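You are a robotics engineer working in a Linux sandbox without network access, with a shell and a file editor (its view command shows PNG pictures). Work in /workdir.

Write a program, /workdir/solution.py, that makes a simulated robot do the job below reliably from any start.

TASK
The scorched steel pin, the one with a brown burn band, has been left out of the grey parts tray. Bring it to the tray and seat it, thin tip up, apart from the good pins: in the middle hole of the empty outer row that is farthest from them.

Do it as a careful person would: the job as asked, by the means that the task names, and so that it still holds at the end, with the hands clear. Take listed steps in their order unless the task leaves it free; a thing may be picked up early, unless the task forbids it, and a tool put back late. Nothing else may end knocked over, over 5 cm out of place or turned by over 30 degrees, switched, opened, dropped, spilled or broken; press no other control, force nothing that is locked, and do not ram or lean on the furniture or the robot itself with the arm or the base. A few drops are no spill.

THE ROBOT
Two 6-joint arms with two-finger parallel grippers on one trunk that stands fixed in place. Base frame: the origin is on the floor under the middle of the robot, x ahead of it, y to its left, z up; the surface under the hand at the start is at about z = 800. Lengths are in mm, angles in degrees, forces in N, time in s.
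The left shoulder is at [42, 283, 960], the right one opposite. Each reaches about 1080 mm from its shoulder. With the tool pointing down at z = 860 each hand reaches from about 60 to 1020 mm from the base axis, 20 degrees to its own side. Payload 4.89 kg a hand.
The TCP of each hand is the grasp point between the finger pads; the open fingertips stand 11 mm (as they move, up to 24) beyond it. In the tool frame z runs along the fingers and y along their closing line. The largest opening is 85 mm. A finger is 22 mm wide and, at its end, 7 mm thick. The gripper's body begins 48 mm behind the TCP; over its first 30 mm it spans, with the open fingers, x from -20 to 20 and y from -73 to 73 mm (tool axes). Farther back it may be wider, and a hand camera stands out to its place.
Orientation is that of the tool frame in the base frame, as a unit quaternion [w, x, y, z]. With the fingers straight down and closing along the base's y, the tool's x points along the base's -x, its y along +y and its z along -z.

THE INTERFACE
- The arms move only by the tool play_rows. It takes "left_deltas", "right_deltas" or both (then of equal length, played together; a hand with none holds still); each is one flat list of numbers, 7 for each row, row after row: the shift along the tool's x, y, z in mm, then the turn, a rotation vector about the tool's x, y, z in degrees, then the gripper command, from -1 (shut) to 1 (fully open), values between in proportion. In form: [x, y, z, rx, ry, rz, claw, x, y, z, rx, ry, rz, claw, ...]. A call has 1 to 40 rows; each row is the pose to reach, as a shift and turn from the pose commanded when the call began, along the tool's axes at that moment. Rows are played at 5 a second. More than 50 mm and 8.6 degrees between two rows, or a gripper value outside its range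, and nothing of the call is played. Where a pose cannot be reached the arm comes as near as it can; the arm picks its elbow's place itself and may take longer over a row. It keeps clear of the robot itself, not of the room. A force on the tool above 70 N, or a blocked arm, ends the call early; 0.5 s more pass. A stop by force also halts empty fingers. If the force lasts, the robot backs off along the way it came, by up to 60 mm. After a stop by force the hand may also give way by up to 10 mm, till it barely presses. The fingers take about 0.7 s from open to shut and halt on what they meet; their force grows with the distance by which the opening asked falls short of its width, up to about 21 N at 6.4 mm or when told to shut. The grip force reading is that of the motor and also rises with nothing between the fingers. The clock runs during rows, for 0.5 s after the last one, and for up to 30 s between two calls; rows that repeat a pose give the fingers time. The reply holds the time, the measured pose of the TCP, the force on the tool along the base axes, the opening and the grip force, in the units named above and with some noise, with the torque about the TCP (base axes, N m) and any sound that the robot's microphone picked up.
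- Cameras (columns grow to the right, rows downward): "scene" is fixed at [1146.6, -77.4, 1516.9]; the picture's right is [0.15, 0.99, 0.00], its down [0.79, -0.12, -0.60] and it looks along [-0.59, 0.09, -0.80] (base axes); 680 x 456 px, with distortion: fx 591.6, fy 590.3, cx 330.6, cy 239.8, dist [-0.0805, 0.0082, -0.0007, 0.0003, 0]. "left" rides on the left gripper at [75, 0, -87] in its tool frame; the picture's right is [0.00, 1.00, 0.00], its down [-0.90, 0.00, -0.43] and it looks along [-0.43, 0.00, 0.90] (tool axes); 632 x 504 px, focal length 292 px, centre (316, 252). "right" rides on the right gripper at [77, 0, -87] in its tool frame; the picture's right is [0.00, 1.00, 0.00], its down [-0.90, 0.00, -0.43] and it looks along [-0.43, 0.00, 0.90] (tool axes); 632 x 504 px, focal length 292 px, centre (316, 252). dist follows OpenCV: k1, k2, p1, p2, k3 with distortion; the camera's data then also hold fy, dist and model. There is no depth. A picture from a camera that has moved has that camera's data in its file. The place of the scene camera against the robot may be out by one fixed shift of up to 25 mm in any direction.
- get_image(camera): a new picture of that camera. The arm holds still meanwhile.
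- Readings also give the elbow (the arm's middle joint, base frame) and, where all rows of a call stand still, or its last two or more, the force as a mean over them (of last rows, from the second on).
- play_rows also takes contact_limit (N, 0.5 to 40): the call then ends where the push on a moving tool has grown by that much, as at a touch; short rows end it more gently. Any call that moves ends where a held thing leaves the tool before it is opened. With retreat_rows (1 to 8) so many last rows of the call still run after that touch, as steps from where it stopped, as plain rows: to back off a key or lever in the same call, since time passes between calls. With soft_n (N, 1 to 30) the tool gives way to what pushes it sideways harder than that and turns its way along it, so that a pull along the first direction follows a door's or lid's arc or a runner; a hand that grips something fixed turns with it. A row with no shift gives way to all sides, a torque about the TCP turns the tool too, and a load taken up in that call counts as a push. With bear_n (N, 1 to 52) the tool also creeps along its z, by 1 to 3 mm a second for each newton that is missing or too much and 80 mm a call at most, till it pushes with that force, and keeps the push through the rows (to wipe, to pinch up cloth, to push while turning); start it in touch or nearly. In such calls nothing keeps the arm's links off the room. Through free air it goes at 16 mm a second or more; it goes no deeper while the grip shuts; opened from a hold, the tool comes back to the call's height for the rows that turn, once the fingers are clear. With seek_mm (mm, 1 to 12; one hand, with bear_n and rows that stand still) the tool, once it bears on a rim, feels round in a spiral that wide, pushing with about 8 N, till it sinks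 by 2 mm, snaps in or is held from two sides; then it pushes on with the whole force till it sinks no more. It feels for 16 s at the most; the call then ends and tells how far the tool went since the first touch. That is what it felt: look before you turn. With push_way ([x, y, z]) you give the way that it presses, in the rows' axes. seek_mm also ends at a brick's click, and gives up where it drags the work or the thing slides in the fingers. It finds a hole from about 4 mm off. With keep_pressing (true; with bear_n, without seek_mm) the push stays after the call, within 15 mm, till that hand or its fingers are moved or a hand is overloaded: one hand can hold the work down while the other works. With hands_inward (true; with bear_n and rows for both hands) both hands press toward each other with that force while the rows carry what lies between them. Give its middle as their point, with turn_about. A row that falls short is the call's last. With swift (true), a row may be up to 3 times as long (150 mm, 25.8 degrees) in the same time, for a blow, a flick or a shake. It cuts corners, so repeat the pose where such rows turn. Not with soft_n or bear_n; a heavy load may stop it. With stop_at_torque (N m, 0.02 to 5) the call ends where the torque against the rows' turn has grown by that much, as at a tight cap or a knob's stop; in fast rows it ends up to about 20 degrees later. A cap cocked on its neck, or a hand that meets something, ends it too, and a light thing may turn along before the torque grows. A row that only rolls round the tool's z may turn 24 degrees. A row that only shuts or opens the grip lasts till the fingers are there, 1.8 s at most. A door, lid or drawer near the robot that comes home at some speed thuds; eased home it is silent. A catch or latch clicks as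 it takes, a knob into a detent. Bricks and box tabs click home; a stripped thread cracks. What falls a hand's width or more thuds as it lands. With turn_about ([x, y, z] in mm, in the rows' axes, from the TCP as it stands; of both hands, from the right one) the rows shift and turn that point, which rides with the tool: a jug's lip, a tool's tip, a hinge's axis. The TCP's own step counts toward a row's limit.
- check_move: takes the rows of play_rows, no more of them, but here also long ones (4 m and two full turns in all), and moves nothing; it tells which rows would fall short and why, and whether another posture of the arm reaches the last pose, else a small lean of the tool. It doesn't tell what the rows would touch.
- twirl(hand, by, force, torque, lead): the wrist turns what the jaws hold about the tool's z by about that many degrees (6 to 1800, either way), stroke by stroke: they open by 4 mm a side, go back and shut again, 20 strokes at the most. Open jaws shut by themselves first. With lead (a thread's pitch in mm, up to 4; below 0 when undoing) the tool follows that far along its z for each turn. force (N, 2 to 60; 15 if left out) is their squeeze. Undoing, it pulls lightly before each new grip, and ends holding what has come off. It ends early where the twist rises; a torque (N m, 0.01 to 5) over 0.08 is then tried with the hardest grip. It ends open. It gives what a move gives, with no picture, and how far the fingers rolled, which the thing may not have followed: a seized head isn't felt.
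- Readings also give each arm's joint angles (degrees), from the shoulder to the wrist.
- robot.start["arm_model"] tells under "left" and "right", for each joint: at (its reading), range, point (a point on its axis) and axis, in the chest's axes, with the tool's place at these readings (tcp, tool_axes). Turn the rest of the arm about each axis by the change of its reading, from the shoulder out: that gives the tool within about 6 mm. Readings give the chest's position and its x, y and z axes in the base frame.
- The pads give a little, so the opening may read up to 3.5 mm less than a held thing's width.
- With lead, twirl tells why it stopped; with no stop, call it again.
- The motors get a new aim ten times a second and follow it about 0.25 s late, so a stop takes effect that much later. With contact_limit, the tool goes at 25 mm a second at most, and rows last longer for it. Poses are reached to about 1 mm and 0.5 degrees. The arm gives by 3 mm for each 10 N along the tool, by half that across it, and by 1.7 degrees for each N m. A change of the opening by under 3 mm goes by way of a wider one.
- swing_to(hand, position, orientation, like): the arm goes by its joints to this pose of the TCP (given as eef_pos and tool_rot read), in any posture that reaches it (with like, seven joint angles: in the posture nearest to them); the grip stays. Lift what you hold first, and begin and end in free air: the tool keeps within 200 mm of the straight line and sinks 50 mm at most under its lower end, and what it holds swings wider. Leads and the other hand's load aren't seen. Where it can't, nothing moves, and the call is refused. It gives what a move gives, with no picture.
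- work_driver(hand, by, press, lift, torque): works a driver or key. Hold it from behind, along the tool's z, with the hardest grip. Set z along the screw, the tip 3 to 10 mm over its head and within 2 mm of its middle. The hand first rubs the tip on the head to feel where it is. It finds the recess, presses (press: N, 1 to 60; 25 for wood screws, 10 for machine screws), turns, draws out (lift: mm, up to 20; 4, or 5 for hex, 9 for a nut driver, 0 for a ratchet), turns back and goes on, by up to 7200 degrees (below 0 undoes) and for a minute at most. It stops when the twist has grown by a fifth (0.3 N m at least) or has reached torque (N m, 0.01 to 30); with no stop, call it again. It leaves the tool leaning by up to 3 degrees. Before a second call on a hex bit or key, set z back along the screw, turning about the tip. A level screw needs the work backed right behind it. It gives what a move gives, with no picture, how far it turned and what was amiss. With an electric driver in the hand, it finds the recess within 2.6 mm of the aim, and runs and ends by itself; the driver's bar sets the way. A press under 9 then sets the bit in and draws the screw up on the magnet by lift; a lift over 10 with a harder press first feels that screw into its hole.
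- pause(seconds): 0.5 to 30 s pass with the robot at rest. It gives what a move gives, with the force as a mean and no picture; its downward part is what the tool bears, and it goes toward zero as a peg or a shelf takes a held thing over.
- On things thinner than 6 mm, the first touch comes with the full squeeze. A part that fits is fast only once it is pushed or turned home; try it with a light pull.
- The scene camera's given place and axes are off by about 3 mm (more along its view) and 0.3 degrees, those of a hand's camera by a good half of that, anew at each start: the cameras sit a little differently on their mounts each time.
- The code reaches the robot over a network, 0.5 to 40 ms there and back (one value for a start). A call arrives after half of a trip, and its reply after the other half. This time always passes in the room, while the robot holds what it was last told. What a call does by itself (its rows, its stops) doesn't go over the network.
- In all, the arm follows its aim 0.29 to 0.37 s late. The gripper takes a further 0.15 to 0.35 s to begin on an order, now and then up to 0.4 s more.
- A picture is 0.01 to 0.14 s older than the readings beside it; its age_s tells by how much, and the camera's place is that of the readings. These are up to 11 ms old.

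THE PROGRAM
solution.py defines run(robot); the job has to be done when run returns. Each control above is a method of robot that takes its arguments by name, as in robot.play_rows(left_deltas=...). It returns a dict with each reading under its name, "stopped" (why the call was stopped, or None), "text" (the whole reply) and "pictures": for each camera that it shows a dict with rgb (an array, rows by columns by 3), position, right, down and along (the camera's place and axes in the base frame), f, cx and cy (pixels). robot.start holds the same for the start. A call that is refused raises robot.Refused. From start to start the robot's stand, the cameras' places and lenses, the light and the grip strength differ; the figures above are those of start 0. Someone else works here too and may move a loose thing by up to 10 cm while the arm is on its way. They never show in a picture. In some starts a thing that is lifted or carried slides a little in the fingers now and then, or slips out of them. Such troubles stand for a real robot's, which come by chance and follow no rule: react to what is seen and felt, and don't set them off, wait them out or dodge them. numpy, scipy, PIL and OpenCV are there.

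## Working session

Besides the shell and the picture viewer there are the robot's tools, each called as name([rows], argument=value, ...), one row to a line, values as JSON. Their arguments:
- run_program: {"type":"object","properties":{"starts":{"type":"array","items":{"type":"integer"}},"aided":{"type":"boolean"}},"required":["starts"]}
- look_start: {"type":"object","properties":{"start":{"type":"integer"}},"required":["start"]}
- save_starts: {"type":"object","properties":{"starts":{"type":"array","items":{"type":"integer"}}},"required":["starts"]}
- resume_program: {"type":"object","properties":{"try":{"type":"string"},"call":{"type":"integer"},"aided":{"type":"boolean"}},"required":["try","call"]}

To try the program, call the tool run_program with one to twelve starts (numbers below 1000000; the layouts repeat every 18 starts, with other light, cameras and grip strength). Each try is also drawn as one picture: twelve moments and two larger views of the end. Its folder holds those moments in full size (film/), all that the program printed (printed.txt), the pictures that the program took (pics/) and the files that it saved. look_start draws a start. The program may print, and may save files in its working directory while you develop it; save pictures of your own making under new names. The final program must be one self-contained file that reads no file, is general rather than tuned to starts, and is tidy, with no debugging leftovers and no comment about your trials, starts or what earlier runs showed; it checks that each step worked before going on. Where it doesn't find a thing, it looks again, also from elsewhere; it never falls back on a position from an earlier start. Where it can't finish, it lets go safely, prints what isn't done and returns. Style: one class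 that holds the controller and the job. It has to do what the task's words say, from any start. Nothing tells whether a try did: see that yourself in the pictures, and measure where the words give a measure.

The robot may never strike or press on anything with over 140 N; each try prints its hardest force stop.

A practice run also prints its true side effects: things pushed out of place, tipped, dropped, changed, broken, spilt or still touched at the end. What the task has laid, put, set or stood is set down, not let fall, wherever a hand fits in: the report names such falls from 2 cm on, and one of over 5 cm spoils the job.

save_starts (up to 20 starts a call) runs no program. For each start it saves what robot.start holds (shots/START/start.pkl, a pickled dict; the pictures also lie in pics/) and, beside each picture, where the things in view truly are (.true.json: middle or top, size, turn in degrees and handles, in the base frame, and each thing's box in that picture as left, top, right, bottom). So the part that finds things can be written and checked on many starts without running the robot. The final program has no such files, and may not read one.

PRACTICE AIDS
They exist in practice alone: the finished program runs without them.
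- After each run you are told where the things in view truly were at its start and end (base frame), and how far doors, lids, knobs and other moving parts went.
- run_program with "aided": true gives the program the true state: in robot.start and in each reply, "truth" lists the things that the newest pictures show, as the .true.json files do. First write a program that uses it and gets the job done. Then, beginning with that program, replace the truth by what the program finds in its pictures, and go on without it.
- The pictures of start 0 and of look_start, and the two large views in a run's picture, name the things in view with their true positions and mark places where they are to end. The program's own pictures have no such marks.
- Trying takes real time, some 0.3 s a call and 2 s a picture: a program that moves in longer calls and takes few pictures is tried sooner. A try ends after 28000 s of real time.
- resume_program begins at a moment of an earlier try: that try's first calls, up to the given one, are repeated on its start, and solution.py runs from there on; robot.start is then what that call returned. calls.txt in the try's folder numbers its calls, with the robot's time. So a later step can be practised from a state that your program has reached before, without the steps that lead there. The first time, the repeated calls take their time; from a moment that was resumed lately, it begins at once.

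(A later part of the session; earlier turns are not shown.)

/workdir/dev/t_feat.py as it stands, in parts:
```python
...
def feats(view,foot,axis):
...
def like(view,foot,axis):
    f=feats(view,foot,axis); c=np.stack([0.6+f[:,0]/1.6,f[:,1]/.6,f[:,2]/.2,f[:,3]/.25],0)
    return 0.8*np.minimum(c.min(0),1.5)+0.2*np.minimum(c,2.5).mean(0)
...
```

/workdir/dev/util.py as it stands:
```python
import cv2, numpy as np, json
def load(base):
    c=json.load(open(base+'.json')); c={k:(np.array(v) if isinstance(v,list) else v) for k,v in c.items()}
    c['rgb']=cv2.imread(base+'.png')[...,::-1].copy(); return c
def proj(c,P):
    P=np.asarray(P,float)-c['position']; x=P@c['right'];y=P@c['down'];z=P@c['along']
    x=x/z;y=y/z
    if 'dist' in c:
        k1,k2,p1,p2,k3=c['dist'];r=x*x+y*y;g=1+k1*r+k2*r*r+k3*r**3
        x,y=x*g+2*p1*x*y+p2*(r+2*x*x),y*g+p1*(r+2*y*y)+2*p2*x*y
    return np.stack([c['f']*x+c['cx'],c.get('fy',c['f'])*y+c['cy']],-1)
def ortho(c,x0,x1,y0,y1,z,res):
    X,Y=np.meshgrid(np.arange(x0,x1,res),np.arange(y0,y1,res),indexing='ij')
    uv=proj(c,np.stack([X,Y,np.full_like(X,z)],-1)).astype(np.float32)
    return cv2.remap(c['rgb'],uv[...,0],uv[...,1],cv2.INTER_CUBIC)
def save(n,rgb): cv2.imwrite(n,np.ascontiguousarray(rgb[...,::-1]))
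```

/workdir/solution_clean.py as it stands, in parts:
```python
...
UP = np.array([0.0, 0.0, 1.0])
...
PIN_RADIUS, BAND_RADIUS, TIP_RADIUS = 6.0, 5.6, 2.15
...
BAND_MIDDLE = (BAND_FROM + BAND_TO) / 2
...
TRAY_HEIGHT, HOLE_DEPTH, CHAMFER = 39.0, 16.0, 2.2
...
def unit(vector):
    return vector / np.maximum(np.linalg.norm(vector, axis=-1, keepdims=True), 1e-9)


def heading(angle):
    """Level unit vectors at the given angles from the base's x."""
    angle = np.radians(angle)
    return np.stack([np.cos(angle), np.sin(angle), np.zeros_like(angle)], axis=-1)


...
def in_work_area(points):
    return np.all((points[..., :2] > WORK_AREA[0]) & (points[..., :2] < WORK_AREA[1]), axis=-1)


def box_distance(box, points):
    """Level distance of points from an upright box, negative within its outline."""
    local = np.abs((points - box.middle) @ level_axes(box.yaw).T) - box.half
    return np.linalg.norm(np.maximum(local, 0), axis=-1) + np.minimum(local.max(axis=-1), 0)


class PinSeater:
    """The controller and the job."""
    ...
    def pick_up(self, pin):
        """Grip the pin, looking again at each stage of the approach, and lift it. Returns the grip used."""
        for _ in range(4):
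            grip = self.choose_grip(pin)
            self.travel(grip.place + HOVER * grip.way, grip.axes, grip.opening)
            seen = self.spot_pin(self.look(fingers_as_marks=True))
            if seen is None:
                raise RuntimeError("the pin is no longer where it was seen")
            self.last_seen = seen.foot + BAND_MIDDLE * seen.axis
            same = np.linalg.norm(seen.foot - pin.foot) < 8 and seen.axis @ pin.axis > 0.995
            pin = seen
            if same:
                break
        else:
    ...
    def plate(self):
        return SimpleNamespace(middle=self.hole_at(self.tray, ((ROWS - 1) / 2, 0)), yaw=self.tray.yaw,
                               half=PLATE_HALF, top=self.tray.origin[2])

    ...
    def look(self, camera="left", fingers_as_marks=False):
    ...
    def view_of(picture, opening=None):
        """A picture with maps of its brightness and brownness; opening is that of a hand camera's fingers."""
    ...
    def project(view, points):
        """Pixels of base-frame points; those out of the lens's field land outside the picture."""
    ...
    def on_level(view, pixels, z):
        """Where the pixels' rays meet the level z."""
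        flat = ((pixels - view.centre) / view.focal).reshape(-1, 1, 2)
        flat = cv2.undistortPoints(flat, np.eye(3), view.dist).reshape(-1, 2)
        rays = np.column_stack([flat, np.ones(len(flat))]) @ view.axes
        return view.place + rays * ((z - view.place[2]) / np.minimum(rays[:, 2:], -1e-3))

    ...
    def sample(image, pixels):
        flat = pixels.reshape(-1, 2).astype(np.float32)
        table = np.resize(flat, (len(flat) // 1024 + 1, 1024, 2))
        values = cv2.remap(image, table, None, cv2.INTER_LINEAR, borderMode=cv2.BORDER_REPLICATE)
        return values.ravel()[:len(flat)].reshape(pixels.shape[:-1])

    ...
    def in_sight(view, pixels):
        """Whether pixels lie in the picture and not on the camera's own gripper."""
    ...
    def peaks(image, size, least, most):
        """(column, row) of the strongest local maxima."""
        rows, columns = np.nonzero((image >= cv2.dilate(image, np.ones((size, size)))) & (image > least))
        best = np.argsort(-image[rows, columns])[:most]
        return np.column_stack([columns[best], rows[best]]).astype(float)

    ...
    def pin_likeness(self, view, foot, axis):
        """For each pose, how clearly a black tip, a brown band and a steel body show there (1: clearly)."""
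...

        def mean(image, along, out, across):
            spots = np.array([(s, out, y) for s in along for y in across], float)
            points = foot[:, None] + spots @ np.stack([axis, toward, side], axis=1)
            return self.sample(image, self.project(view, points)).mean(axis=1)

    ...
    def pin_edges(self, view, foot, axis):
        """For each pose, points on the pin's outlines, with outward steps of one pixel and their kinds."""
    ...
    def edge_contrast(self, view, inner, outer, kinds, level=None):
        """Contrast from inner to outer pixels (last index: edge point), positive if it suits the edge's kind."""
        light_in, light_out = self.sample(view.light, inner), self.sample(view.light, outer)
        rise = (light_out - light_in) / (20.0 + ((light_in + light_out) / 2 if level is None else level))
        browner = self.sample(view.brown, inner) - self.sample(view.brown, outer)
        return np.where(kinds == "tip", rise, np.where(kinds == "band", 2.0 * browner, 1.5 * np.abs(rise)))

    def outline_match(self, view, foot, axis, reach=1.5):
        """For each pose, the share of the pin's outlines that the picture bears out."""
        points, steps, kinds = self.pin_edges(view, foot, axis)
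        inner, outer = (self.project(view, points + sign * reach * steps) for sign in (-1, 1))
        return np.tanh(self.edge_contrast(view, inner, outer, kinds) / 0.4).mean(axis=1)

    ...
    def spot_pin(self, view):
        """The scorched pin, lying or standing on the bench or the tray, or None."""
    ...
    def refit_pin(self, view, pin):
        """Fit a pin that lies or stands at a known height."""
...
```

```bash
cd /workdir && sed -n 800,1100p solution_clean.py; ls; ls dev; ls runs
```

```text
        tip, band, body = (53, 57, 61), (31, 35, 39), (18, 21, 24)
        dark = mean(view.tone, tip, 0, (0,))
        brown = mean(view.brown, band, 5, (-3, 0, 3))
        beside_tip = [mean(view.tone, tip, 0, (y,)) for y in (-4.5, 4.5)]
        beside_band = [mean(view.brown, band, 0, (y,)) for y in (-9, 9)]
        cues = np.array([
            (np.minimum(*beside_tip) - dark) / 0.8,
            (mean(view.tone, body, 5, (-3, 0, 3)) - dark) / 0.7,
            (brown - mean(view.brown, body, 5, (-3, 0, 3))) / 0.25,
            (brown - np.mean(beside_band, axis=0)) / 0.25])
        return 0.8 * np.minimum(cues.min(axis=0), 1.5) + 0.2 * np.minimum(cues, 2.5).mean(axis=0)

    def pin_edges(self, view, foot, axis):
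        """For each pose, points on the pin's outlines, with outward steps of one pixel and their kinds."""
        toward, side, distance = self.facing(view, foot, axis)
        end_on = np.sum((view.place - foot) * axis, axis=-1)
        points, tangents, outward, kinds = [], [], [], []

        def radial(angle):
            return np.cos(angle)[..., None] * toward + np.sin(angle)[..., None] * side

        for radius, places, kind in ((TIP_RADIUS, (53, 56, 59, 62), "tip"), (BAND_RADIUS, (33, 38), "band"),
                                     (PIN_RADIUS, (4, 11, 18), "steel")):
            for sign in (-1, 1):
                out = radial(sign * np.arccos(np.minimum(radius / distance, 1.0)))
                for along in places:
                    points.append(foot + along * axis + radius * out)
                    tangents.append(axis)
                    outward.append(out)
                    kinds.append(kind)
        for along, radius, way, far, kind in (
                (TIP_TO, TIP_RADIUS, 1, end_on > PIN_LENGTH, "tip"), (TIP_FROM, TIP_RADIUS, -1, False, "tip"),
                (BAND_TO, PIN_RADIUS, 1, False, "band"), (BAND_FROM, PIN_RADIUS, -1, False, "band"),
                (FOOT_BEVEL, PIN_RADIUS, -1, end_on < 0, "steel")):
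            for angle in np.radians([-40, -20, 0, 20, 40]):
                out = radial(angle + np.pi * np.broadcast_to(far, distance.shape))
                points.append(foot + along * axis + radius * out)
                tangents.append(np.cross(axis, out))
                outward.append(way * axis)
                kinds.append(kind)
        points, tangents, outward = (np.stack(part, axis=1) for part in (points, tangents, outward))
        normals = unit(np.cross(tangents, points - view.place))
        normals *= np.sign(np.sum(normals * outward, axis=-1, keepdims=True))
        pixel = np.linalg.norm(self.project(view, points + normals) - self.project(view, points), axis=-1)
        return points, normals / np.maximum(pixel, 0.1)[..., None], np.array(kinds)

    def edge_contrast(self, view, inner, outer, kinds, level=None):
        """Contrast from inner to outer pixels (last index: edge point), positive if it suits the edge's kind."""
        light_in, light_out = self.sample(view.light, inner), self.sample(view.light, outer)
        rise = (light_out - light_in) / (20.0 + ((light_in + light_out) / 2 if level is None else level))
        browner = self.sample(view.brown, inner) - self.sample(view.brown, outer)
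        return np.where(kinds == "tip", rise, np.where(kinds == "band", 2.0 * browner, 1.5 * np.abs(rise)))

    def outline_match(self, view, foot, axis, reach=1.5):
        """For each pose, the share of the pin's outlines that the picture bears out."""
        points, steps, kinds = self.pin_edges(view, foot, axis)
        inner, outer = (self.project(view, points + sign * reach * steps) for sign in (-1, 1))
        return np.tanh(self.edge_contrast(view, inner, outer, kinds) / 0.4).mean(axis=1)

    def fit_pin(self, view, pin, side, shift_play, turn_play, start=None):
        """Fit the pin to the picture's edges. Its plays (axis, side, third direction) say how far it may be off."""
        frame = np.array([pin.axis, side, np.cross(pin.axis, side)])
        play = np.concatenate([shift_play, np.radians(turn_play)])
        middle = pin.foot + BAND_MIDDLE * pin.axis
        foot, axis = (start or pin).foot, (start or pin).axis
        change = np.concatenate([frame @ (foot + BAND_MIDDLE * axis - middle), frame[1:] @ np.cross(pin.axis, axis)])
        for reach in (4.0, 3.0, 2.0, 2.0, 1.5, 1.5):
            points, steps, kinds = self.pin_edges(view, foot[None], axis[None])
            points, steps = points[0], steps[0]
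            offsets = np.arange(-reach, reach + 0.01, 0.25)
            probes = points + offsets[:, None, None] * steps
            level = self.sample(view.light, self.project(view, probes)).mean(axis=0)
            contrast = self.edge_contrast(view, self.project(view, probes - steps),
                                          self.project(view, probes + steps), kinds, level)
            strength = np.maximum(contrast.max(axis=0), 1e-6)
            crest = np.maximum(contrast - 0.8 * strength, 0) + 1e-12
            miss = offsets @ crest / crest.sum(axis=0)
            weight = np.tanh(strength / 0.3) / np.sqrt(1 + (2.0 * miss / reach) ** 2)
            slope = steps / np.sum(steps * steps, axis=1, keepdims=True)
            lever = points - foot - BAND_MIDDLE * axis
            jacobian = np.hstack([slope @ frame.T, np.cross(lever, slope) @ frame[1:].T])
            change += np.linalg.lstsq(np.vstack([jacobian * weight[:, None], np.diag(1 / play)]),
                                      np.concatenate([miss * weight, -change / play]), rcond=None)[0]
            axis = Rotation.from_rotvec(change[3:] @ frame[1:]).apply(pin.axis)
            foot = middle + change[:3] @ frame - BAND_MIDDLE * axis
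        return SimpleNamespace(foot=foot, axis=axis, match=self.outline_match(view, foot[None], axis[None])[0])

    def spot_pin(self, view):
        """The scorched pin, lying or standing on the bench or the tray, or None."""
        blobs = np.vstack([
            self.peaks(cv2.GaussianBlur(view.brown, (0, 0), size) - cv2.GaussianBlur(view.brown, (0, 0), 3 * size),
                       4 * size + 1, 0.04, 30) for size in (2, 5)])
        blobs = blobs[self.in_sight(view, blobs)]
        if not len(blobs):
            return None
        rests = [(self.bench_z, False, False), (self.bench_z, True, False)]
        if self.tray is not None:
            top = self.tray.origin[2]
            rests += [(top, False, True), (top, True, True), (top - HOLE_DEPTH, True, True)]
        nudges = np.array([(x, y, 0) for x in (-2.5, 0, 2.5) for y in (-2.5, 0, 2.5)])
        best = None
        for z, standing, on_tray in rests:
            bands = self.on_level(view, blobs, z + (BAND_MIDDLE if standing else PIN_RADIUS))
            if standing:
                bands += 0.8 * PIN_RADIUS * unit((bands - view.place) * [1, 1, 0])
            keep = in_work_area(bands)
            if self.tray is not None:
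                outside = box_distance(self.plate(), bands)
                keep &= outside < 5 if on_tray else outside > -15
            if not keep.any():
                continue
            axes = UP[None] if standing else heading(np.arange(0, 360, 6.0))
            bands = (bands[keep, None] + nudges).reshape(-1, 3)
            bands, axes = np.repeat(bands, len(axes), axis=0), np.tile(axes, (len(bands), 1))
            feet = bands - BAND_MIDDLE * axes
            likeness = self.pin_likeness(view, feet, axes)
            for index in np.argsort(-likeness)[:3]:
                if likeness[index] < 0.3:
                    break
                pin = self.refit_pin(view, SimpleNamespace(foot=feet[index], axis=axes[index], standing=standing))
                clear = pin.match > 0.6 and self.pin_likeness(view, pin.foot[None], pin.axis[None])[0] > 0.4
                if clear and (best is None or pin.match > best.match):
                    best = pin
        return best

    def refit_pin(self, view, pin):
        """Fit a pin that lies or stands at a known height."""
        if pin.standing:
            fitted = self.fit_pin(view, pin, heading(0.0), (0.3, 5, 5), (0.5, 0.5))
        else:
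            fitted = self.fit_pin(view, pin, np.cross(UP, pin.axis), (5, 5, 0.1), (0.2, 10))
        fitted.standing = pin.standing
        return fitted

    def fit_held_pin(self, view, expected, closing):
        """The pin between the pads, allowing for its having slid or swung there."""
        across = np.cross(expected.axis, closing)
        grid = np.stack(np.meshgrid(np.arange(-12, 12.1, 2), np.arange(-6, 6.1, 0.75), np.arange(-16, 16.1, 2),
                                    (-1.2, 0, 1.2)), axis=-1).reshape(-1, 4)
        slide, shift, swing, aside = np.hsplit(grid, 4)
        axes = np.cos(np.radians(swing)) * expected.axis + np.sin(np.radians(swing)) * across
        feet = (expected.foot + (BAND_MIDDLE + slide) * expected.axis + shift * across + aside * closing
                - BAND_MIDDLE * axes)
        score = self.outline_match(view, feet, axes, 2.0) - 0.004 * np.linalg.norm(grid, axis=1)
        best = np.argmax(score)
        start = SimpleNamespace(foot=feet[best], axis=axes[best])
        return self.fit_pin(view, expected, closing, (2.5, 2, 2.5), (4, 0.3), start)

    # ---------------------------------------------------------------- seeing the tray and the rack

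    def dark_discs(self, view, z):
        """Middles of the round dark openings that show on the level z."""
        step = 0.8
        low, high = np.maximum(WORK_AREA[0], view.place[:2] - 420), np.minimum(WORK_AREA[1], view.place[:2] + 420)
        x, y = np.meshgrid(np.arange(low[0], high[0], step), np.arange(low[1], high[1], step), indexing="ij")
        points = np.stack([x, y, np.full_like(x, z)], axis=-1)
        pixels = self.project(view, points)
        tone = self.sample(view.tone, pixels)
        core = cv2.GaussianBlur(tone, (0, 0), 2.2 / step)
        smooth = cv2.GaussianBlur(tone, (0, 0), 1.2 / step)
        ring = np.array([np.roll(smooth, np.round(way[:2] * 10.0 / step).astype(int), axis=(0, 1))
                         for way in heading(np.arange(0, 360, 45.0))])
        contrast = np.where(self.in_sight(view, pixels), (ring.min(axis=0) + ring.mean(axis=0)) / 2 - core, 0)
        contrast[ring.min(axis=0) - core < 0.15] = 0
        found = self.peaks(contrast.astype(np.float32), 15, 0.35, 300).astype(int)
        middles = points[found[:, 1], found[:, 0]]
        if not len(middles):
            return middles
        ways, radii = heading(np.arange(0, 360, 15.0)), np.arange(2.0, 9.5, 0.25)
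        for _ in range(2):
            pixels = self.project(view, middles[:, None, None] + ways[:, None] * radii[:, None])
            light = self.sample(view.light, pixels)
            dark = np.median(light[..., :6], axis=(1, 2))[:, None, None]
            lit = np.percentile(light[..., -4:], 30, axis=(1, 2))[:, None, None]
            rims = radii[0] + 0.25 * np.cumprod(light < dark + 0.35 * (lit - dark), axis=2).sum(axis=2)
            middles = middles + 2 * rims @ ways / len(ways)
        whole = self.in_sight(view, pixels[:, :, -8]).all(axis=1)
        return middles[whole & (rims.std(axis=1) < 1.3) & (np.abs(rims.mean(axis=1) - 6.2) < 1.6)]

    @staticmethod
    def hole_at(tray, cells):
        """Middles of the holes' mouths; a cell is (row from the goal's row, column from the middle)."""
        return tray.origin + (np.asarray(cells) * [ROW_PITCH, COLUMN_PITCH]) @ level_axes(tray.yaw)

    def fit_lattice(self, view, discs, tray):
        """Fit the tray's pose to the discs, working outward from its origin. Returns it with the cells seen."""
        pixels, rays = self.project(view, discs), discs - view.place
        cells = np.zeros((0, 2))
        for reach in (50, 90, 150, 250, 400, 400):
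            flat = view.place + rays * ((tray.origin[2] - CHAMFER - view.place[2]) / rays[:, 2:])
            local = (flat - tray.origin) @ level_axes(tray.yaw).T
            nearest = np.round(local / [ROW_PITCH, COLUMN_PITCH])
            near = ((np.linalg.norm(local - nearest * [ROW_PITCH, COLUMN_PITCH], axis=1) < 4.0)
                    & (np.linalg.norm(local, axis=1) < reach))
            if near.sum() < 4:
                continue
            cells = nearest[near]
            steep = (-unit(rays[near])[:, 2:]) ** 2

            def misses(pose, cells=cells, seen=pixels[near], steep=steep):
                bores = self.hole_at(SimpleNamespace(origin=pose[:3], yaw=pose[3]), cells) - CHAMFER * UP
                return np.append(steep * (self.project(view, bores) - seen), (pose[2] - discs[0, 2] - CHAMFER) / 8)

            pose = least_squares(misses, [*tray.origin, tray.yaw], loss="soft_l1", f_scale=0.4).x
            tray = SimpleNamespace(origin=pose[:3], yaw=pose[3])
        return tray, cells

    def spot_tray(self, view):
        """The tray, with its origin on the goal: the middle hole of the outer row farthest from the good pins."""
        discs = self.dark_discs(view, self.bench_z + TRAY_HEIGHT - CHAMFER)
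        gaps = discs[:, None, :2] - discs[None, :, :2]
        lengths = np.linalg.norm(gaps, axis=2)
        steps = gaps[np.abs(lengths - COLUMN_PITCH) < 3.0]
        if len(steps) < 2 * COLUMNS:
            return None
        yaw = np.degrees(np.angle(np.sum((steps[:, 0] + 1j * steps[:, 1]) ** 2))) / 2 + 90.0
        seed = discs[np.argmax((lengths < 70).sum(axis=1))]
        tray, cells = self.fit_lattice(view, discs, SimpleNamespace(origin=seed + CHAMFER * UP, yaw=yaw))
        if len(cells) < COLUMNS:
            return None
        grid = np.stack(np.meshgrid(np.arange(-ROWS, ROWS + 1), np.arange(-COLUMNS, COLUMNS + 1), indexing="ij"), -1)
        holes = self.hole_at(tray, grid)
        evidence = self.hole_evidence(view, holes)
        round_ones = (cells[:, :1] == grid[:, 0, 0]).sum(axis=0)
        rows = np.flatnonzero(((evidence > 0.5).sum(axis=1) >= COLUMNS - 4) & (round_ones >= 2))
        if len(rows) < 2:
            return None
        windows = np.convolve(evidence[rows].sum(axis=0), np.ones(COLUMNS), "valid")
        first = np.argmax(windows)
        if windows[first] - np.delete(windows, first).max() < 1.5:
            return None
        span = slice(first, first + COLUMNS)
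        filled = self.holds_pin(view, holes[:, span].reshape(-1, 3)).reshape(-1, COLUMNS).sum(axis=1)
        if filled.max() < 3:
            return None
        inward = 1 if np.argmax(filled) > rows.mean() else -1
        row = rows[0] if inward > 0 else rows[-1]
        if not 0 < row < len(grid) - 1 or evidence[row - inward, span].sum() > -3 or filled[row] > 2:
            return None
        return SimpleNamespace(origin=holes[row, first + COLUMNS // 2], yaw=(tray.yaw + 90.0 * (1 - inward)) % 360,
                               first_filled_row=min(np.abs(np.flatnonzero(filled >= 3) - row).min(), ROWS - 3))

    def hole_evidence(self, view, holes):
        """Per place, from 1 (a hole shows) to -1 (a plain surface shows); 0 where it is out of sight."""
        ways = heading(np.arange(0, 360, 45.0))
        bores = holes[..., None, :] - 0.5 * CHAMFER * UP
        ring = self.project(view, bores + 10.0 * ways)
        contrast = (np.percentile(self.sample(view.tone, ring), 10, axis=-1)
                    - self.sample(view.tone, self.project(view, bores + 2.0 * ways)).mean(axis=-1))
        return np.clip(contrast / 0.15 - 1.5, -1, 1) * self.in_sight(view, ring).all(axis=-1)

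    def holds_pin(self, view, holes):
        """Whether a pin's black tip shows above each hole."""
        tips = holes[:, None] + (np.array([53.0, 57.0, 61.0]) - HOLE_DEPTH)[:, None] * UP
        side = self.facing(view, holes, UP)[1][:, None]
        pixels = [self.project(view, tips + offset * side) for offset in (0.0, -4.5, 4.5)]
        tip, left, right = (self.sample(view.tone, spots) for spots in pixels)
        return ((np.minimum(left, right) - tip).min(axis=1) > 0.4) & self.in_sight(view, pixels[0]).all(axis=1)

    def update_tray(self, view):
        """Refine the tray's pose from a close view. Returns whether its holes still show where they belong."""
        discs = self.dark_discs(view, self.tray.origin[2] - CHAMFER)
        tray, cells = self.fit_lattice(view, discs, self.tray)
        if len(cells) < max(COLUMNS, 0.6 * len(discs)) or np.linalg.norm(tray.origin - self.tray.origin) > 9:
            return False
        if np.sum((cells[:, 0] < 0) | (np.abs(cells[:, 1]) > COLUMNS // 2)) > 1:
            return False
        rim = [(0, column) for column in range(-6, 7)] + [(row, end) for row in (1, 2) for end in (-6, 6)]
        evidence = self.hole_evidence(view, self.hole_at(tray, rim))
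        if np.sum(evidence[:COLUMNS] > 0) < 3 or np.sum(evidence[[0, *range(COLUMNS - 1, COLUMNS + 4)]] < -0.5) > 1:
            return False
        self.tray.origin, self.tray.yaw = tray.origin, tray.yaw
        return True

    def update_rack(self, view):
        """Where most of the blue rack shows from above, fit its box so that the rays through its outline graze it."""
        bluish = (view.brown < 0.4 * np.median(view.brown) - 0.15).astype(np.uint8)
        blue = cv2.morphologyEx(bluish, cv2.MORPH_OPEN, np.ones((3, 3), np.uint8))
        for outline in cv2.findContours(blue, cv2.RETR_EXTERNAL, cv2.CHAIN_APPROX_NONE)[0]:
            pixels = outline[::3, 0].astype(float)
            pixels = pixels[self.in_sight(view, pixels)]
            inside = cv2.drawContours(np.zeros_like(blue), [outline], 0, 1, cv2.FILLED) > 0
            if len(pixels) < 30 or np.median(view.brown[inside]) > -0.4:
                continue
            rays = np.stack([self.on_level(view, pixels, self.bench_z + z) for z in np.linspace(0, RACK_HEIGHT, 12)])
            middle = rays.mean(axis=(0, 1))
            if not in_work_area(middle) or unit(view.place - middle)[2] < 0.6:
                continue

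            def box(pose):
                return SimpleNamespace(middle=np.append(pose[:2], 0.0), yaw=pose[2], half=RACK_HALF,
                                       top=self.bench_z + RACK_HEIGHT)

            fits = [least_squares(lambda pose, rays=rays: box_distance(box(pose), rays).min(axis=0),
                                  [*middle[:2], yaw], loss="soft_l1") for yaw in (0.0, 45.0, 90.0, 135.0)]
            best = min(fits, key=lambda fit: fit.cost)
            spans = [np.ptp(points @ level_axes(best.x[2]).T, axis=0) for points in (rays[0], rays[-1])]
            if np.median(np.abs(best.fun)) < 2.0 and np.all(np.min(spans, axis=0) > 1.6 * RACK_HALF):
                self.rack = box(best.x)


dev
pics
runs
shots
solution.py
solution_clean.py
start0
a.png
aided_v1.py
b.png
build.py
f.sh
feat.pkl
head.py
kin.py
m_left0.png
m_left1.png
m_right0.png
m_right1.png
m_scene0.png
m_scene1.png
mkset.py
mont.py
res.pkl
scen1.txt
set.pkl
stage.py
t1.py
t2.py
t3.py
t4.py
t5.py
t6.py
t7.py
t8.py
t_feat.py
t_plan.py
t_rack.py
t_spot.py
tv.py
util.py
vision.py
wrap.py
002_start1
003_start6
004_start1
005_start1
006_start0
006_start10
006_start11
006_start12
006_start2
006_start3
006_start4
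006_start5
006_start6
006_start7
006_start8
006_start9
007_start1
007_start3
008_start101
008_start102
008_start103
008_start104
008_start105
008_start106
008_start107
008_start108
008_start109
008_start110
008_start111
008_start112
010_start200
010_start201
010_start202
010_start203
010_start205
010_start206
010_start208
010_start209
011_start200
011_start201
011_start204
011_start206
011_start207
011_start210
011_start211
```

```bash
cd /workdir && tail -5 solution_clean.py; cat dev/t_spot.py; cat dev/mkset.py; cat dev/t_feat.py; cat dev/stage.py; cat dev/scen1.txt; cat dev/wrap.py; cat dev/build.py; cat dev/f.sh
```

```text
                self.rack = box(best.x)


def run(robot):
    PinSeater(robot).run()
import os; os.environ['OMP_NUM_THREADS']='1'; os.environ['OPENBLAS_NUM_THREADS']='1'
import sys,pickle,numpy as np,cv2,collections
cv2.setNumThreads(1)
sys.path[:0]=['dev','.']
from util import load
import solution_clean as S
from solution_clean import *
from types import SimpleNamespace as NS
from multiprocessing import Pool
D=pickle.load(open('shots/0/start.pkl','rb')); P=S.PinSeater(NS(start=D))
def job(it):
    P.tray=NS(origin=it['goal'],yaw=1.0,first_filled_row=6)
    v=P.view_of(load(it['p']),it['w']); pin=P.spot_pin(v); t=it['true']
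    vis=False
    if t is not None:
        ax=UP if t[2]<45 else heading(t[1]-90.)
        px=P.project(v,t[0]+np.outer([-32,0,32],ax)); vis=P.in_sight(v,px).all()
    if pin is None: return 'miss' if vis else 'none'
    if t is None: return 'FALSE'
    mid=pin.foot+32.5*pin.axis
    d=np.linalg.norm(np.cross(mid-t[0],unit(t[0]-v.place))); far=np.linalg.norm(t[0]-v.place)
    if d>8+far/60 or abs(pin.axis@ax)<0.96: return 'FALSE'
    return 'ok' if abs(mid[2]-t[0][2])<6 else 'level'
if __name__=='__main__':
    I=pickle.load(open('dev/set.pkl','rb')); R=Pool(2).map(job,I,4)
    by=collections.defaultdict(collections.Counter)
    for it,r in zip(I,R): by[it['p'].split('/')[1]][r]+=1
    for k,c in by.items(): print(k,dict(c))
    print(collections.Counter(R)); print([it['p'][5:].replace('/pics','')+':'+r for it,r in zip(I,R) if r in('FALSE','level')])
    pickle.dump(R,open('dev/res.pkl','wb'))
import re,glob,pickle,json,os,numpy as np
items=[]
for run in sorted(glob.glob('runs/01*')):
    if not os.path.exists(run+'/log.txt'): continue
    log=open(run+'/log.txt').read().split('\n')
    looks=[l for l in log if ' look -> ' in l]
    pics=sorted(p for p in glob.glob(run+'/pics/*.png') if not p.split('/')[-1].startswith('000'))
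    # pictures taken by staging itself (scene,right,left) come just before the marker
    if any('staged' in l for l in log):
        k=sum(' look -> ' in l for l in log[:[i for i,l in enumerate(log) if 'staged' in l][0]]); pics=pics[:k]+pics[k+3:]
    if len(pics)!=len(looks): print('skip',run,len(pics),len(looks)); continue
    g=re.search(r"origin=\[([-\d.,]+)\]",'\n'.join(log)); goal=np.array(eval(g.group(1)))
    for p,l in zip(pics,looks):
        m=re.search(r"TRUE (\[.*?\]) (\S+) (\S+)",l); w=float(re.search(r" w=([\d.]+)",l).group(1))
        cam=p.split('_')[-1][:-4]
        if w<13 and cam=='left': continue
        items.append(dict(p=p[:-4],w=None if cam=='scene' else (w if cam=='left' else 85),goal=goal,true=None if not m else (np.array(eval(m.group(1))),float(m.group(2)) if m.group(2)!='None' else 0,float(m.group(3)))))
pickle.dump(items,open('dev/set.pkl','wb')); print(len(items),sum(i['true'] is not None for i in items))
exec(open('dev/t_spot.py').read().split('def job')[0])
def feats(view,foot,axis):
    toward, side, _ = P.facing(view, foot, axis)
    def smp(image, along, out, across):
        spots = np.array([(s, out, y) for s in along for y in across], float)
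        points = foot[:, None] + spots @ np.stack([axis, toward, side], axis=1)
        return P.sample(image, P.project(view, points)).reshape(len(foot),len(along),len(across))
    m=lambda a:a.mean(axis=(1,2))
    tip,band,body=(53,57,61),(31.5,35,38.5),(10,17,24)
    T=smp(view.tone,tip,0,(0,)); B=smp(view.brown,band,5,(-3,0,3)); Bb=smp(view.brown,body,5,(-3,0,3)); Bt=smp(view.tone,body,5,(-3,0,3))
    bt=np.minimum(m(smp(view.tone,tip,0,(-4.5,))),m(smp(view.tone,tip,0,(4.5,))))
    bb=[m(smp(view.brown,band,0,(y,))) for y in(-9,9)]
    sh=m(smp(view.brown,(44.5,),4,(-1.5,0,1.5))); sht=m(smp(view.tone,(44.5,),4,(-1.5,0,1.5)))
    Tm=T.max(axis=(1,2)); Bm=B.mean(axis=2).min(axis=1)
    return np.stack([bt-m(T),Bt.mean(axis=2).min(axis=1)-Tm,Bm-Bb.mean(axis=2).max(axis=1),m(B)-np.mean(bb,axis=0),m(B)-np.maximum(*bb),m(smp(view.tone,band,5,(-3,0,3)))-Tm,m(B)-sh,sht-Tm,m(B)-m(smp(view.brown,tip,0,(0,)))],1)
def like(view,foot,axis):
    f=feats(view,foot,axis); c=np.stack([0.6+f[:,0]/1.6,f[:,1]/.6,f[:,2]/.2,f[:,3]/.25],0)
    return 0.8*np.minimum(c.min(0),1.5)+0.2*np.minimum(c,2.5).mean(0)
def job(it):
    P.tray=NS(origin=it['goal'],yaw=1.0,first_filled_row=6)
    v=P.view_of(load(it['p']),it['w']); t=it['true']; ax=UP if t[2]<45 else heading(t[1]-90.)
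    out=[]; rf=S.PinSeater.refit_pin
    def refit(view,pin):
        f=rf(P,view,pin); mid=f.foot+32.5*f.axis
        d=np.linalg.norm(np.cross(mid-t[0],unit(t[0]-v.place))); far=np.linalg.norm(t[0]-v.place)
        good=d<8+far/60 and abs(f.axis@ax)>0.96
        pts,st,k=P.pin_edges(view,f.foot[None],f.axis[None]); i,o=(P.project(view,pts+s*1.5*st) for s in(-1,1)); e=np.tanh(P.edge_contrast(view,i,o,k)/.4)[0]
        out.append((it['p'],good,abs(mid[2]-t[0][2])<6,np.linalg.norm(mid-v.place),f.match,[e[k==n].mean() for n in('tip','band','steel')],feats(view,f.foot[None],f.axis[None])[0],like(view,f.foot[None],f.axis[None])[0])); return f
    P.refit_pin=refit; P.pin_likeness=like; P.spot_pin(v); return out
if __name__=='__main__':
    I=pickle.load(open('dev/set.pkl','rb')); R=sum(Pool(2).map(job,I,4),[]); pickle.dump(R,open('dev/feat.pkl','wb'))
    np.set_printoptions(precision=2,suppress=True,linewidth=200)
    names='match tip band steel besT bodyT bodyB besB besBmax bandT shB shT tipB like'.split(); print(names)
    X=np.array([[r[4],*r[5],*r[6],r[7]] for r in R]); g=np.array([r[1] and r[2] for r in R]); b=~np.array([r[1] for r in R]); hard=np.array(['011_start201' in r[0] or '011_start211' in r[0] for r in R])
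    for n,m,q in(('easy',g&~hard,(2,10,50)),('hard',g&hard,(2,10,50)),('false',b,(50,90,98))):
        print(n,m.sum()); print(np.percentile(X[m],q,axis=0))
    print(len({r[0] for r in R if r[1] and r[2]}))
# ---- staging of awkward situations (practice only) ----
def _lay(S,xy,yaw,mode,z=800.0,slide=None,along=None):
    off=np.zeros(3) if slide is None else np.array([*slide,0.0])
    def target(axes,foot,axis):
        turned=rotation((yaw-bearing(axes@axis))*UP)@axes
        return np.array([*xy,z+6.0])-turned@(foot+32.5*axis),turned
    def grips(p):
        out=[]
        for g in PinSeater.grips(S,p):
            if (g.width>60)!=(mode=='end') or (along and abs(g.along-along)>1): continue
            pl,tu=target(g.axes,g.axes.T@(p.foot-g.place),g.axes.T@p.axis)
            if S.is_free(pl-off+60*UP,tu,g.opening) and S.is_free(pl+3*UP,tu,g.width+7,margin=-5) and S.is_free(g.place+3*UP,g.axes,g.opening):
                g.for_seating=True; out.append(g)
        return out
    S.grips=grips
    for _ in range(4):
        try:
            S.pick_up(S.find_pin()); h=S.held
            place,turned=target(h.level_axes,h.foot,h.axis)
            S.travel(place-off+60*UP,turned); break
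        except RuntimeError as e: print('staging:',e); S.let_go()
    if slide is not None:
        S.move(place-off+1.5*UP,step=8); S.move(place+1.5*UP,step=5,contact_limit=6)
    else: S.move(place+8*UP,step=8,contact_limit=4)
    S.move(S.pose()[0]-16*UP,step=1,contact_limit=3)
    S.held=None; S.set_opening(h.width+7); S.move(S.pose()[0]+60*UP-off/4,step=6)
def _stand(S,cell):
    pin=S.find_pin(); S.pick_up(pin); S.turn_upright()
    if cell is None:
        S.move(S.pose()[0]-30*UP,step=1.5,contact_limit=3); S.release(); return
    S.bring_to_goal(); S.travel(*S.upright_pose(S.tray.origin+14*UP,S.seating_azimuth())); S.line_up(S.seating_azimuth())
    S.move(S.pose()[0]+S.hole_at(S.tray,cell)-S.tray.origin,step=10)
    p,a=S.pose(); S.move(p-8*UP,step=1,contact_limit=5)
    p,a=S.pose(); S.play([(p,a)]*2,bear_n=10,seek_mm=4,push_way=(a.T@-UP).tolist()); S.release()
def _drop(when,delay):
    """Open the fingers in mid-move, once, as a slip would."""
    f=getattr(PinSeater,when); done=[]
    def g(self,*a,**k):
        if done: return f(self,*a,**k)
        done.append(1); real=self.robot.play_rows; first=[]
        def pr(**kw):
            if not first:
                first.append(1); rows=np.array(kw['left_deltas']).reshape(-1,7); i=int(delay*(len(rows)-1))
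                rows[i:,6]=-0.55; rows=np.vstack([rows,[rows[-1]]*5]); rows[-3:,6]=-1
                kw=dict(left_deltas=rows[:40].ravel().tolist())
            return real(**kw)
        self.robot.play_rows=pr
        try: return f(self,*a,**k)
        finally: self.robot.play_rows=real
    setattr(PinSeater,when,g)
def _setup(r):
    key=min(_STARTS,key=lambda s:np.linalg.norm(np.subtract(_STARTS[s],[*r.start['left_eef_pos'],*r.start['right_eef_pos']])))
    sc=_SCEN.get(key)
    if sc is None: return
    print('SCENARIO',sc)
    if sc[0]=='drop': return _drop(*sc[1:])
    S=PinSeater(r); home=S.pose(); S.make_room(); S.find_tray()
    G=_GOAL[key]; R=G+[-110,396]; E=G-[15.5,0]
    if sc[0]=='stand': _stand(S,sc[1])
    else: _lay(S,dict(G=G,R=R,E=E)[sc[0]]+sc[1],*sc[2:])
    S.travel(np.minimum(home[0],[600,230,2000]),home[1],85.0)
    st=dict(S.state); st['arm_model']=r.start['arm_model']; st['chest position']=r.start['chest position']
    st['pictures']={c:r.get_image(camera=c)['pictures'][c] for c in('scene','right','left')}
    print('STAGED',r.tr,'after call',r.n); r.start=st; _LOG.append('======== staged')
{200:('R',(0,-72),180,'end'),204:('E',(-14,120),90,'end'),206:('E',(-12,60),0,'across',800.,(35,0),6.),207:('E',(-5,60),180,'across',800.,(35,0),55.7),
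201:('G',(15,60),170,'across',839.),210:('stand',None),211:('G',(-215,200),100,'across',806.),
213:('drop','turn_upright',0.5),214:('drop','bring_to_goal',0.6),215:('drop','insert',0.5),216:('drop','line_up',0.0),217:('drop','turn_upright',0.8),218:('drop','insert',0.2)}


# ---- development logging ----
import time as _time, traceback as _tb
_LOG=[]
def _fmt(x):
    if isinstance(x,SimpleNamespace): return '{'+' '.join(f'{k}={_fmt(v)}' for k,v in vars(x).items() if k not in('axes','level_axes','way') and np.size(v)<5)+'}' if not hasattr(x,'tone') else 'view'
    if isinstance(x,np.ndarray): return str(np.round(x,2 if np.abs(x).max()<=1 else 1).tolist()).replace(' ','') if x.size<5 else 'A'
    if isinstance(x,float): return f'{x:.2f}'
    return str(x)[:60]
def _wrap(name):
    f=getattr(PinSeater,name)
    def g(self,*a,**k):
        t0=_time.process_time()
        try: r=f(self,*a,**k)
        except Exception as e:
            _LOG.append(f"{self.state['t']} {name} !! {e}"); raise
        x=''
        if name in('measure_held_pin','insert','line_up'): x=_fmt(self.held)+' foot-goal '+_fmt(self.held_pin().foot-self.tray.origin)
        if name in('update_tray','find_tray'): x=_fmt(self.tray)+' rack '+_fmt(self.rack)
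        if name=='look': x=f"{a} {k} n={self.robot.n} w={self.state['left_width']} shifts={[_fmt(s) for s in self.picture_shifts[-2:]] if k else ''} "+self.robot.tr
        if name=='play': x=f"n={self.robot.n} rows={len(a[0])} {k} at {self.state['left_eef_pos']} F{self.state['left_wrist_force']} w{self.state['left_width']} q7 {self.state['left_joint angles'][-1]} {(self.state['stopped'] or '')[:70]}"
        _LOG.append(f"{self.state['t']} {name} -> {_fmt(r)} {x} [{_time.process_time()-t0:.1f}s]"); return r
    setattr(PinSeater,name,g)
for _n in 'look play spot_pin spot_tray find_tray choose_grip close_in fit_held_pin measure_held_pin update_tray line_up insert is_seated lay_down'.split(): _wrap(_n)
class _R:
    def __init__(s,r): s.r=r; s.start=r.start; s.Refused=r.Refused; s.n=0; s.tr=''
    def play_rows(s,**k): s.n+=1; return s.r.play_rows(**k)
    def get_image(s,**k):
        s.n+=1; r=s.r.get_image(**k)
        s.tr=' '.join(f"TRUE {t['centre']} {t.get('yaw')} {t.get('tilt')}" for t in r.get('truth',[]) if t['name']=='scorched pin'); return r
def _setup(robot): pass
#SETUP
def run(robot):
    r=_R(robot)
    try:
        _setup(r); PinSeater(r).run()
    except Exception: print(_tb.format_exc()); raise
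    finally: open('log.txt','w').write('\n'.join(_LOG))
import sys,pickle,glob,json,numpy as np
st={};goal={}
for p in glob.glob('shots/*'):
    s=int(p.split('/')[1]); d=pickle.load(open(p+'/start.pkl','rb')); st[s]=[*d['left_eef_pos'],*d['right_eef_pos']]
    c=[x['centre'] for x in json.load(open(p+'/pics/000_scene.true.json'))['things'] if 'scorched' in x['name']][0]
    goal[s]=[875 if c[0]<820 else 925, -176 if c[1]<120 else -126]
src=open('solution_clean.py').read(); w=open('dev/wrap.py').read()
if len(sys.argv)>1:
    w=w.replace('#SETUP',f"_STARTS={st}\n_GOAL={{k:np.array(v,float) for k,v in {goal}.items()}}\n_SCEN={open(sys.argv[1]).read()}\n"+open('dev/stage.py').read())
open('solution.py','w').write(src+w)
sed -e 's/ F\[[^]]*\]//; s/ \[[0-9.]*s\]$//; s/stopped in row/row/; s/(left hand): the force.*//; s/standing=False//; s/look -> view/look/; s/play -> /play /; s/ rack {.*//; s/ q7 [-0-9.]*//; s/{.fingers_as_marks.: True}/M/' | cut -c1-160
```

```bash
cd /workdir && time python3 dev/t_feat.py
```

```text
['match', 'tip', 'band', 'steel', 'besT', 'bodyT', 'bodyB', 'besB', 'besBmax', 'bandT', 'shB', 'shT', 'tipB', 'like']
easy 263
[[ 0.58  0.7   0.49  0.29  0.12  0.4   0.17  0.25  0.23 -0.    0.28  0.49  0.31  0.6 ]
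 [ 0.73  0.92  0.71  0.35  0.53  0.57  0.25  0.32  0.3   0.2   0.31  0.91  0.34  0.84]
 [ 0.81  0.98  0.88  0.48  1.22  1.07  0.33  0.49  0.46  0.76  0.51  1.59  0.5   1.36]]
hard 72
[[0.49 0.57 0.21 0.41 0.   0.68 0.21 0.31 0.29 0.36 0.21 0.51 0.35 0.79]
 [0.5  0.62 0.26 0.47 0.2  0.77 0.24 0.34 0.33 0.45 0.27 0.95 0.38 0.9 ]
 [0.79 0.83 0.83 0.64 0.78 1.51 0.35 0.49 0.47 1.06 0.53 1.91 0.49 1.15]]
false 1271
[[0.26 0.24 0.3  0.23 0.04 0.63 0.15 0.18 0.1  0.31 0.07 0.34 0.2  0.5 ]
 [0.49 0.59 0.53 0.59 1.13 1.13 0.31 0.4  0.32 1.12 0.3  1.2  0.4  0.82]
 [0.75 0.81 0.8  0.71 1.72 1.34 0.43 0.54 0.53 1.39 0.45 1.68 0.48 1.33]]
122
real	0m58.670s
user	1m51.330s
sys	0m2.414s
```

```bash
cd /workdir && cat > dev/t_feat2.py <<'E'
exec(open('dev/t_feat.py').read().split('def job(it):\n    P.tray=NS(origin=it[\'goal\'],yaw=1.0,first_filled_row=6)\n    v=P.view_of(load(it[\'p\']),it[\'w\']); t=')[0])
def job(it):
    P.tray=NS(origin=it['goal'],yaw=1.0,first_filled_row=6)
    v=P.view_of(load(it['p']),it['w']); t=it['true']; ax=UP if t[2]<45 else heading(t[1]-90.)
    out=[]; rf=S.PinSeater.refit_pin
    def refit(view,pin):
        f=rf(P,view,pin); mid=f.foot+32.5*f.axis
        d=np.linalg.norm(np.cross(mid-t[0],unit(t[0]-v.place))); far=np.linalg.norm(t[0]-v.place)
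        good=d<8+far/60 and abs(f.axis@ax)>0.96
        pts,st,k=P.pin_edges(view,f.foot[None],f.axis[None]); i,o=(P.project(view,pts+s*1.5*st) for s in(-1,1)); e=np.tanh(P.edge_contrast(view,i,o,k)/.4)[0]
        out.append(dict(p=it['p'],good=good,level=abs(mid[2]-t[0][2])<6,d=d,far=np.linalg.norm(mid-v.place),match=f.match,e=[e[k==n].mean() for n in('tip','band','steel')],f=feats(view,f.foot[None],f.axis[None])[0],like=like(view,f.foot[None],f.axis[None])[0],px=P.project(view,f.foot+np.outer([0,35,65],f.axis)),standing=f.standing,z=f.foot[2])); return f
    P.refit_pin=refit; P.pin_likeness=like; P.spot_pin(v); return out
if __name__=='__main__':
    I=pickle.load(open('dev/set.pkl','rb')); R=sum(Pool(2).map(job,I,4),[]); pickle.dump(R,open('dev/feat.pkl','wb'))
E
python3 dev/t_feat2.py; cat > dev/t_x.py <<'E'
import pickle,numpy as np,cv2
R=pickle.load(open('dev/feat.pkl','rb'))
np.set_printoptions(precision=2,suppress=True,linewidth=200)
F=[r for r in R if r['d']>25 and r['match']>0.55 and r['like']>0.4]
print(len(F),len([r for r in R if not r['good'] and r['d']<=25 and r['match']>0.55]))
best={}
for r in F:
    if r['p'] not in best or r['match']>best[r['p']]['match']: best[r['p']]=r
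F=sorted(best.values(),key=lambda r:-r['match'])[:40]
T=[]
for i,r in enumerate(F):
    im=cv2.imread(r['p']+'.png'); c=r['px'][1]; s=max(30,np.linalg.norm(r['px'][0]-r['px'][2])*0.8)
    M=np.array([[100/s,0,100-c[0]*100/s],[0,100/s,100-c[1]*100/s]]); t=cv2.warpAffine(im,M,(200,200),flags=cv2.INTER_CUBIC)
    for q,col in zip(r['px'],((255,0,0),(0,255,0),(0,0,255))): cv2.circle(t,tuple((M@[*q,1]).astype(int).tolist()),2,col,-1)
    cv2.putText(t,f"{i} {r['match']:.2f} {r['like']:.2f}",(2,14),0,0.5,(0,255,255),1); T.append(t)
    print(i,r['p'][5:],r['standing'],round(r['z']),round(r['far']),r['f'],np.array(r['e']))
while len(T)%8: T.append(np.zeros((200,200,3),np.uint8))
cv2.imwrite('dev/a.png',np.vstack([np.hstack(T[i:i+8]) for i in range(0,len(T),8)]))
E
python3 dev/t_x.py
```

```text
5 71
0 011_start201/pics/098_left False 806 485 [0.75 0.44 0.25 0.18 0.13 1.36 0.01 0.59 0.31] [0.83 0.45 0.74]
1 010_start202/pics/037_left False 843 474 [ 0.52  0.45  0.11  0.17  0.11  0.79  0.1  -0.27  0.28] [0.66 0.55 0.62]
```

View /workdir/dev/a.png

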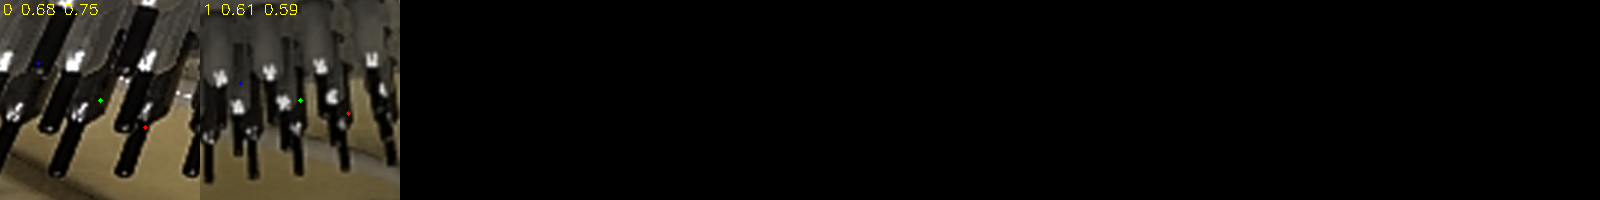

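```bash
cd /workdir && cp solution_clean.py dev/clean_v2.py && python3 - <<'E'
s=open('solution_clean.py').read()
a=s.index("        def mean(image, along, out, across):"); b=s.index("    def pin_edges(")
s=s[:a]+'''        def strips(image, along, out=5, across=(-3, 0, 3)):
            spots = np.array([(s, out, y) for s in along for y in across], float)
            points = foot[:, None] + spots @ np.stack([axis, toward, side], axis=1)
            return self.sample(image, self.project(view, points)).reshape(len(foot), len(along), -1).mean(axis=2)

        tip, shoulder, band, body = (53, 57, 61), (44.5,), (31.5, 35, 38.5), (10, 17, 24)
        dark, brown = strips(view.tone, tip, 0, (0,)), strips(view.brown, band)
        beside_tip = np.minimum(*(strips(view.tone, tip, 0, (y,)).mean(axis=1) for y in (-4.5, 4.5)))
        cues = np.array([
            (beside_tip - dark.mean(axis=1)) / 1.6 + 0.6,
            (strips(view.tone, body).min(axis=1) - dark.max(axis=1)) / 0.6,
            (brown.min(axis=1) - strips(view.brown, body).max(axis=1)) / 0.2,
            (brown - strips(view.brown, band, 0, (-9, 9))).mean(axis=1) / 0.25,
            (brown - strips(view.brown, shoulder, 4, (-1.5, 0, 1.5))).mean(axis=1) / 0.25])
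        return 0.8 * np.minimum(cues.min(axis=0), 1.5) + 0.2 * np.minimum(cues, 2.5).mean(axis=0)

'''+s[b:]
a=s.index("    def spot_pin("); b=s.index("    def refit_pin(")
s=s[:a]+'''    def spot_pin(self, view, expected=None):
        """The scorched pin, lying or standing on the bench or the tray, or None."""
        best, best_score = None, 0.0
        for guess in [*self.pin_guesses(view), *([expected] if expected else [])]:
            pin = self.refit_pin(view, guess)
            likeness = self.pin_likeness(view, pin.foot[None], pin.axis[None])[0]
            score = pin.match + 0.3 * min(likeness, 1.0)
            if likeness > 0.45 and score > max(best_score, 0.78):
                best, best_score = pin, score
        return best

    def pin_guesses(self, view):
        """Likely poses of the pin: round each brown spot, for each way in which it can rest."""
        blobs = np.vstack([
            self.peaks(cv2.GaussianBlur(view.brown, (0, 0), size) - cv2.GaussianBlur(view.brown, (0, 0), 3 * size),
                       4 * size + 1, 0.04, most) for size, most in ((2, 30), (5, 25), (9, 10))])
        blobs = blobs[self.in_sight(view, blobs)]
        if not len(blobs):
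            return
        rests = [(self.bench_z, False, False), (self.bench_z, True, False)]
        if self.tray is not None:
            top = self.tray.origin[2]
            rests += [(top, False, True), (top, True, True), (top - HOLE_DEPTH, True, True)]
        nudges = np.array([(x, y, 0) for x in (-2.5, 0, 2.5) for y in (-2.5, 0, 2.5)])
        for z, standing, on_tray in rests:
            bands = self.on_level(view, blobs, z + (BAND_MIDDLE if standing else PIN_RADIUS))
            if standing:
                bands += 0.8 * PIN_RADIUS * unit((bands - view.place) * [1, 1, 0])
            keep = in_work_area(bands)
            if self.tray is not None:
                outside = box_distance(self.plate(), bands)
                keep &= outside < 5 if on_tray else outside > -15
            if not keep.any():
                continue
            axes = UP[None] if standing else heading(np.arange(0, 360, 5.0))
            bands = (bands[keep, None] + nudges).reshape(-1, 3)
            bands, axes = np.repeat(bands, len(axes), axis=0), np.tile(axes, (len(bands), 1))
            feet = bands - BAND_MIDDLE * axes
            likeness = self.pin_likeness(view, feet, axes)
            likely = np.argsort(-likeness)[:min(np.sum(likeness > 0.2), 60)]
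            if not len(likely):
                continue
            scores = self.outline_match(view, feet[likely], axes[likely], 2.5) + 0.3 * likeness[likely]
            for index in likely[np.argsort(-scores)[:4]]:
                yield SimpleNamespace(foot=feet[index], axis=axes[index], standing=standing)

'''+s[b:]
s=s.replace("seen = self.spot_pin(self.look(fingers_as_marks=True))","seen = self.spot_pin(self.look(fingers_as_marks=True), pin)")
open('solution_clean.py','w').write(s)
E
time python3 dev/t_spot.py
```

```text
010_start200 {'none': 1, 'ok': 3}
010_start201 {'none': 2, 'ok': 9, 'miss': 1}
010_start202 {'none': 2, 'ok': 9, 'miss': 1}
010_start203 {'none': 2, 'ok': 6, 'miss': 1}
010_start205 {'none': 1, 'ok': 3}
010_start206 {'none': 1, 'ok': 3}
010_start208 {'none': 1, 'ok': 3}
010_start209 {'none': 1, 'ok': 7, 'miss': 1}
011_start200 {'none': 2, 'ok': 16, 'miss': 1}
011_start201 {'none': 14, 'ok': 29, 'miss': 2, 'FALSE': 3, 'level': 2}
011_start204 {'none': 1, 'ok': 13, 'miss': 1}
011_start206 {'none': 1, 'ok': 4}
011_start207 {'none': 1, 'ok': 11, 'miss': 1}
011_start210 {'none': 1, 'ok': 2, 'miss': 1}
011_start211 {'none': 2, 'ok': 14, 'miss': 1, 'FALSE': 12}
Counter({'ok': 132, 'none': 33, 'FALSE': 15, 'miss': 11, 'level': 2})
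['011_start201/052_left:FALSE', '011_start201/065_scene:level', '011_start201/073_left:FALSE', '011_start201/098_left:FALSE', '011_start201/130_scene:level', '011_start211/041_left:FALSE', '011_start211/049_left:FALSE', '011_start211/057_left:FALSE', '011_start211/065_left:FALSE', '011_start211/073_left:FALSE', '011_start211/080_left:FALSE', '011_start211/088_left:FALSE', '011_start211/095_left:FALSE', '011_start211/103_left:FALSE', '011_start211/110_left:FALSE', '011_start211/117_left:FALSE', '011_start211/124_left:FALSE']
real	1m9.580s
user	2m12.209s
sys	0m3.716s
```

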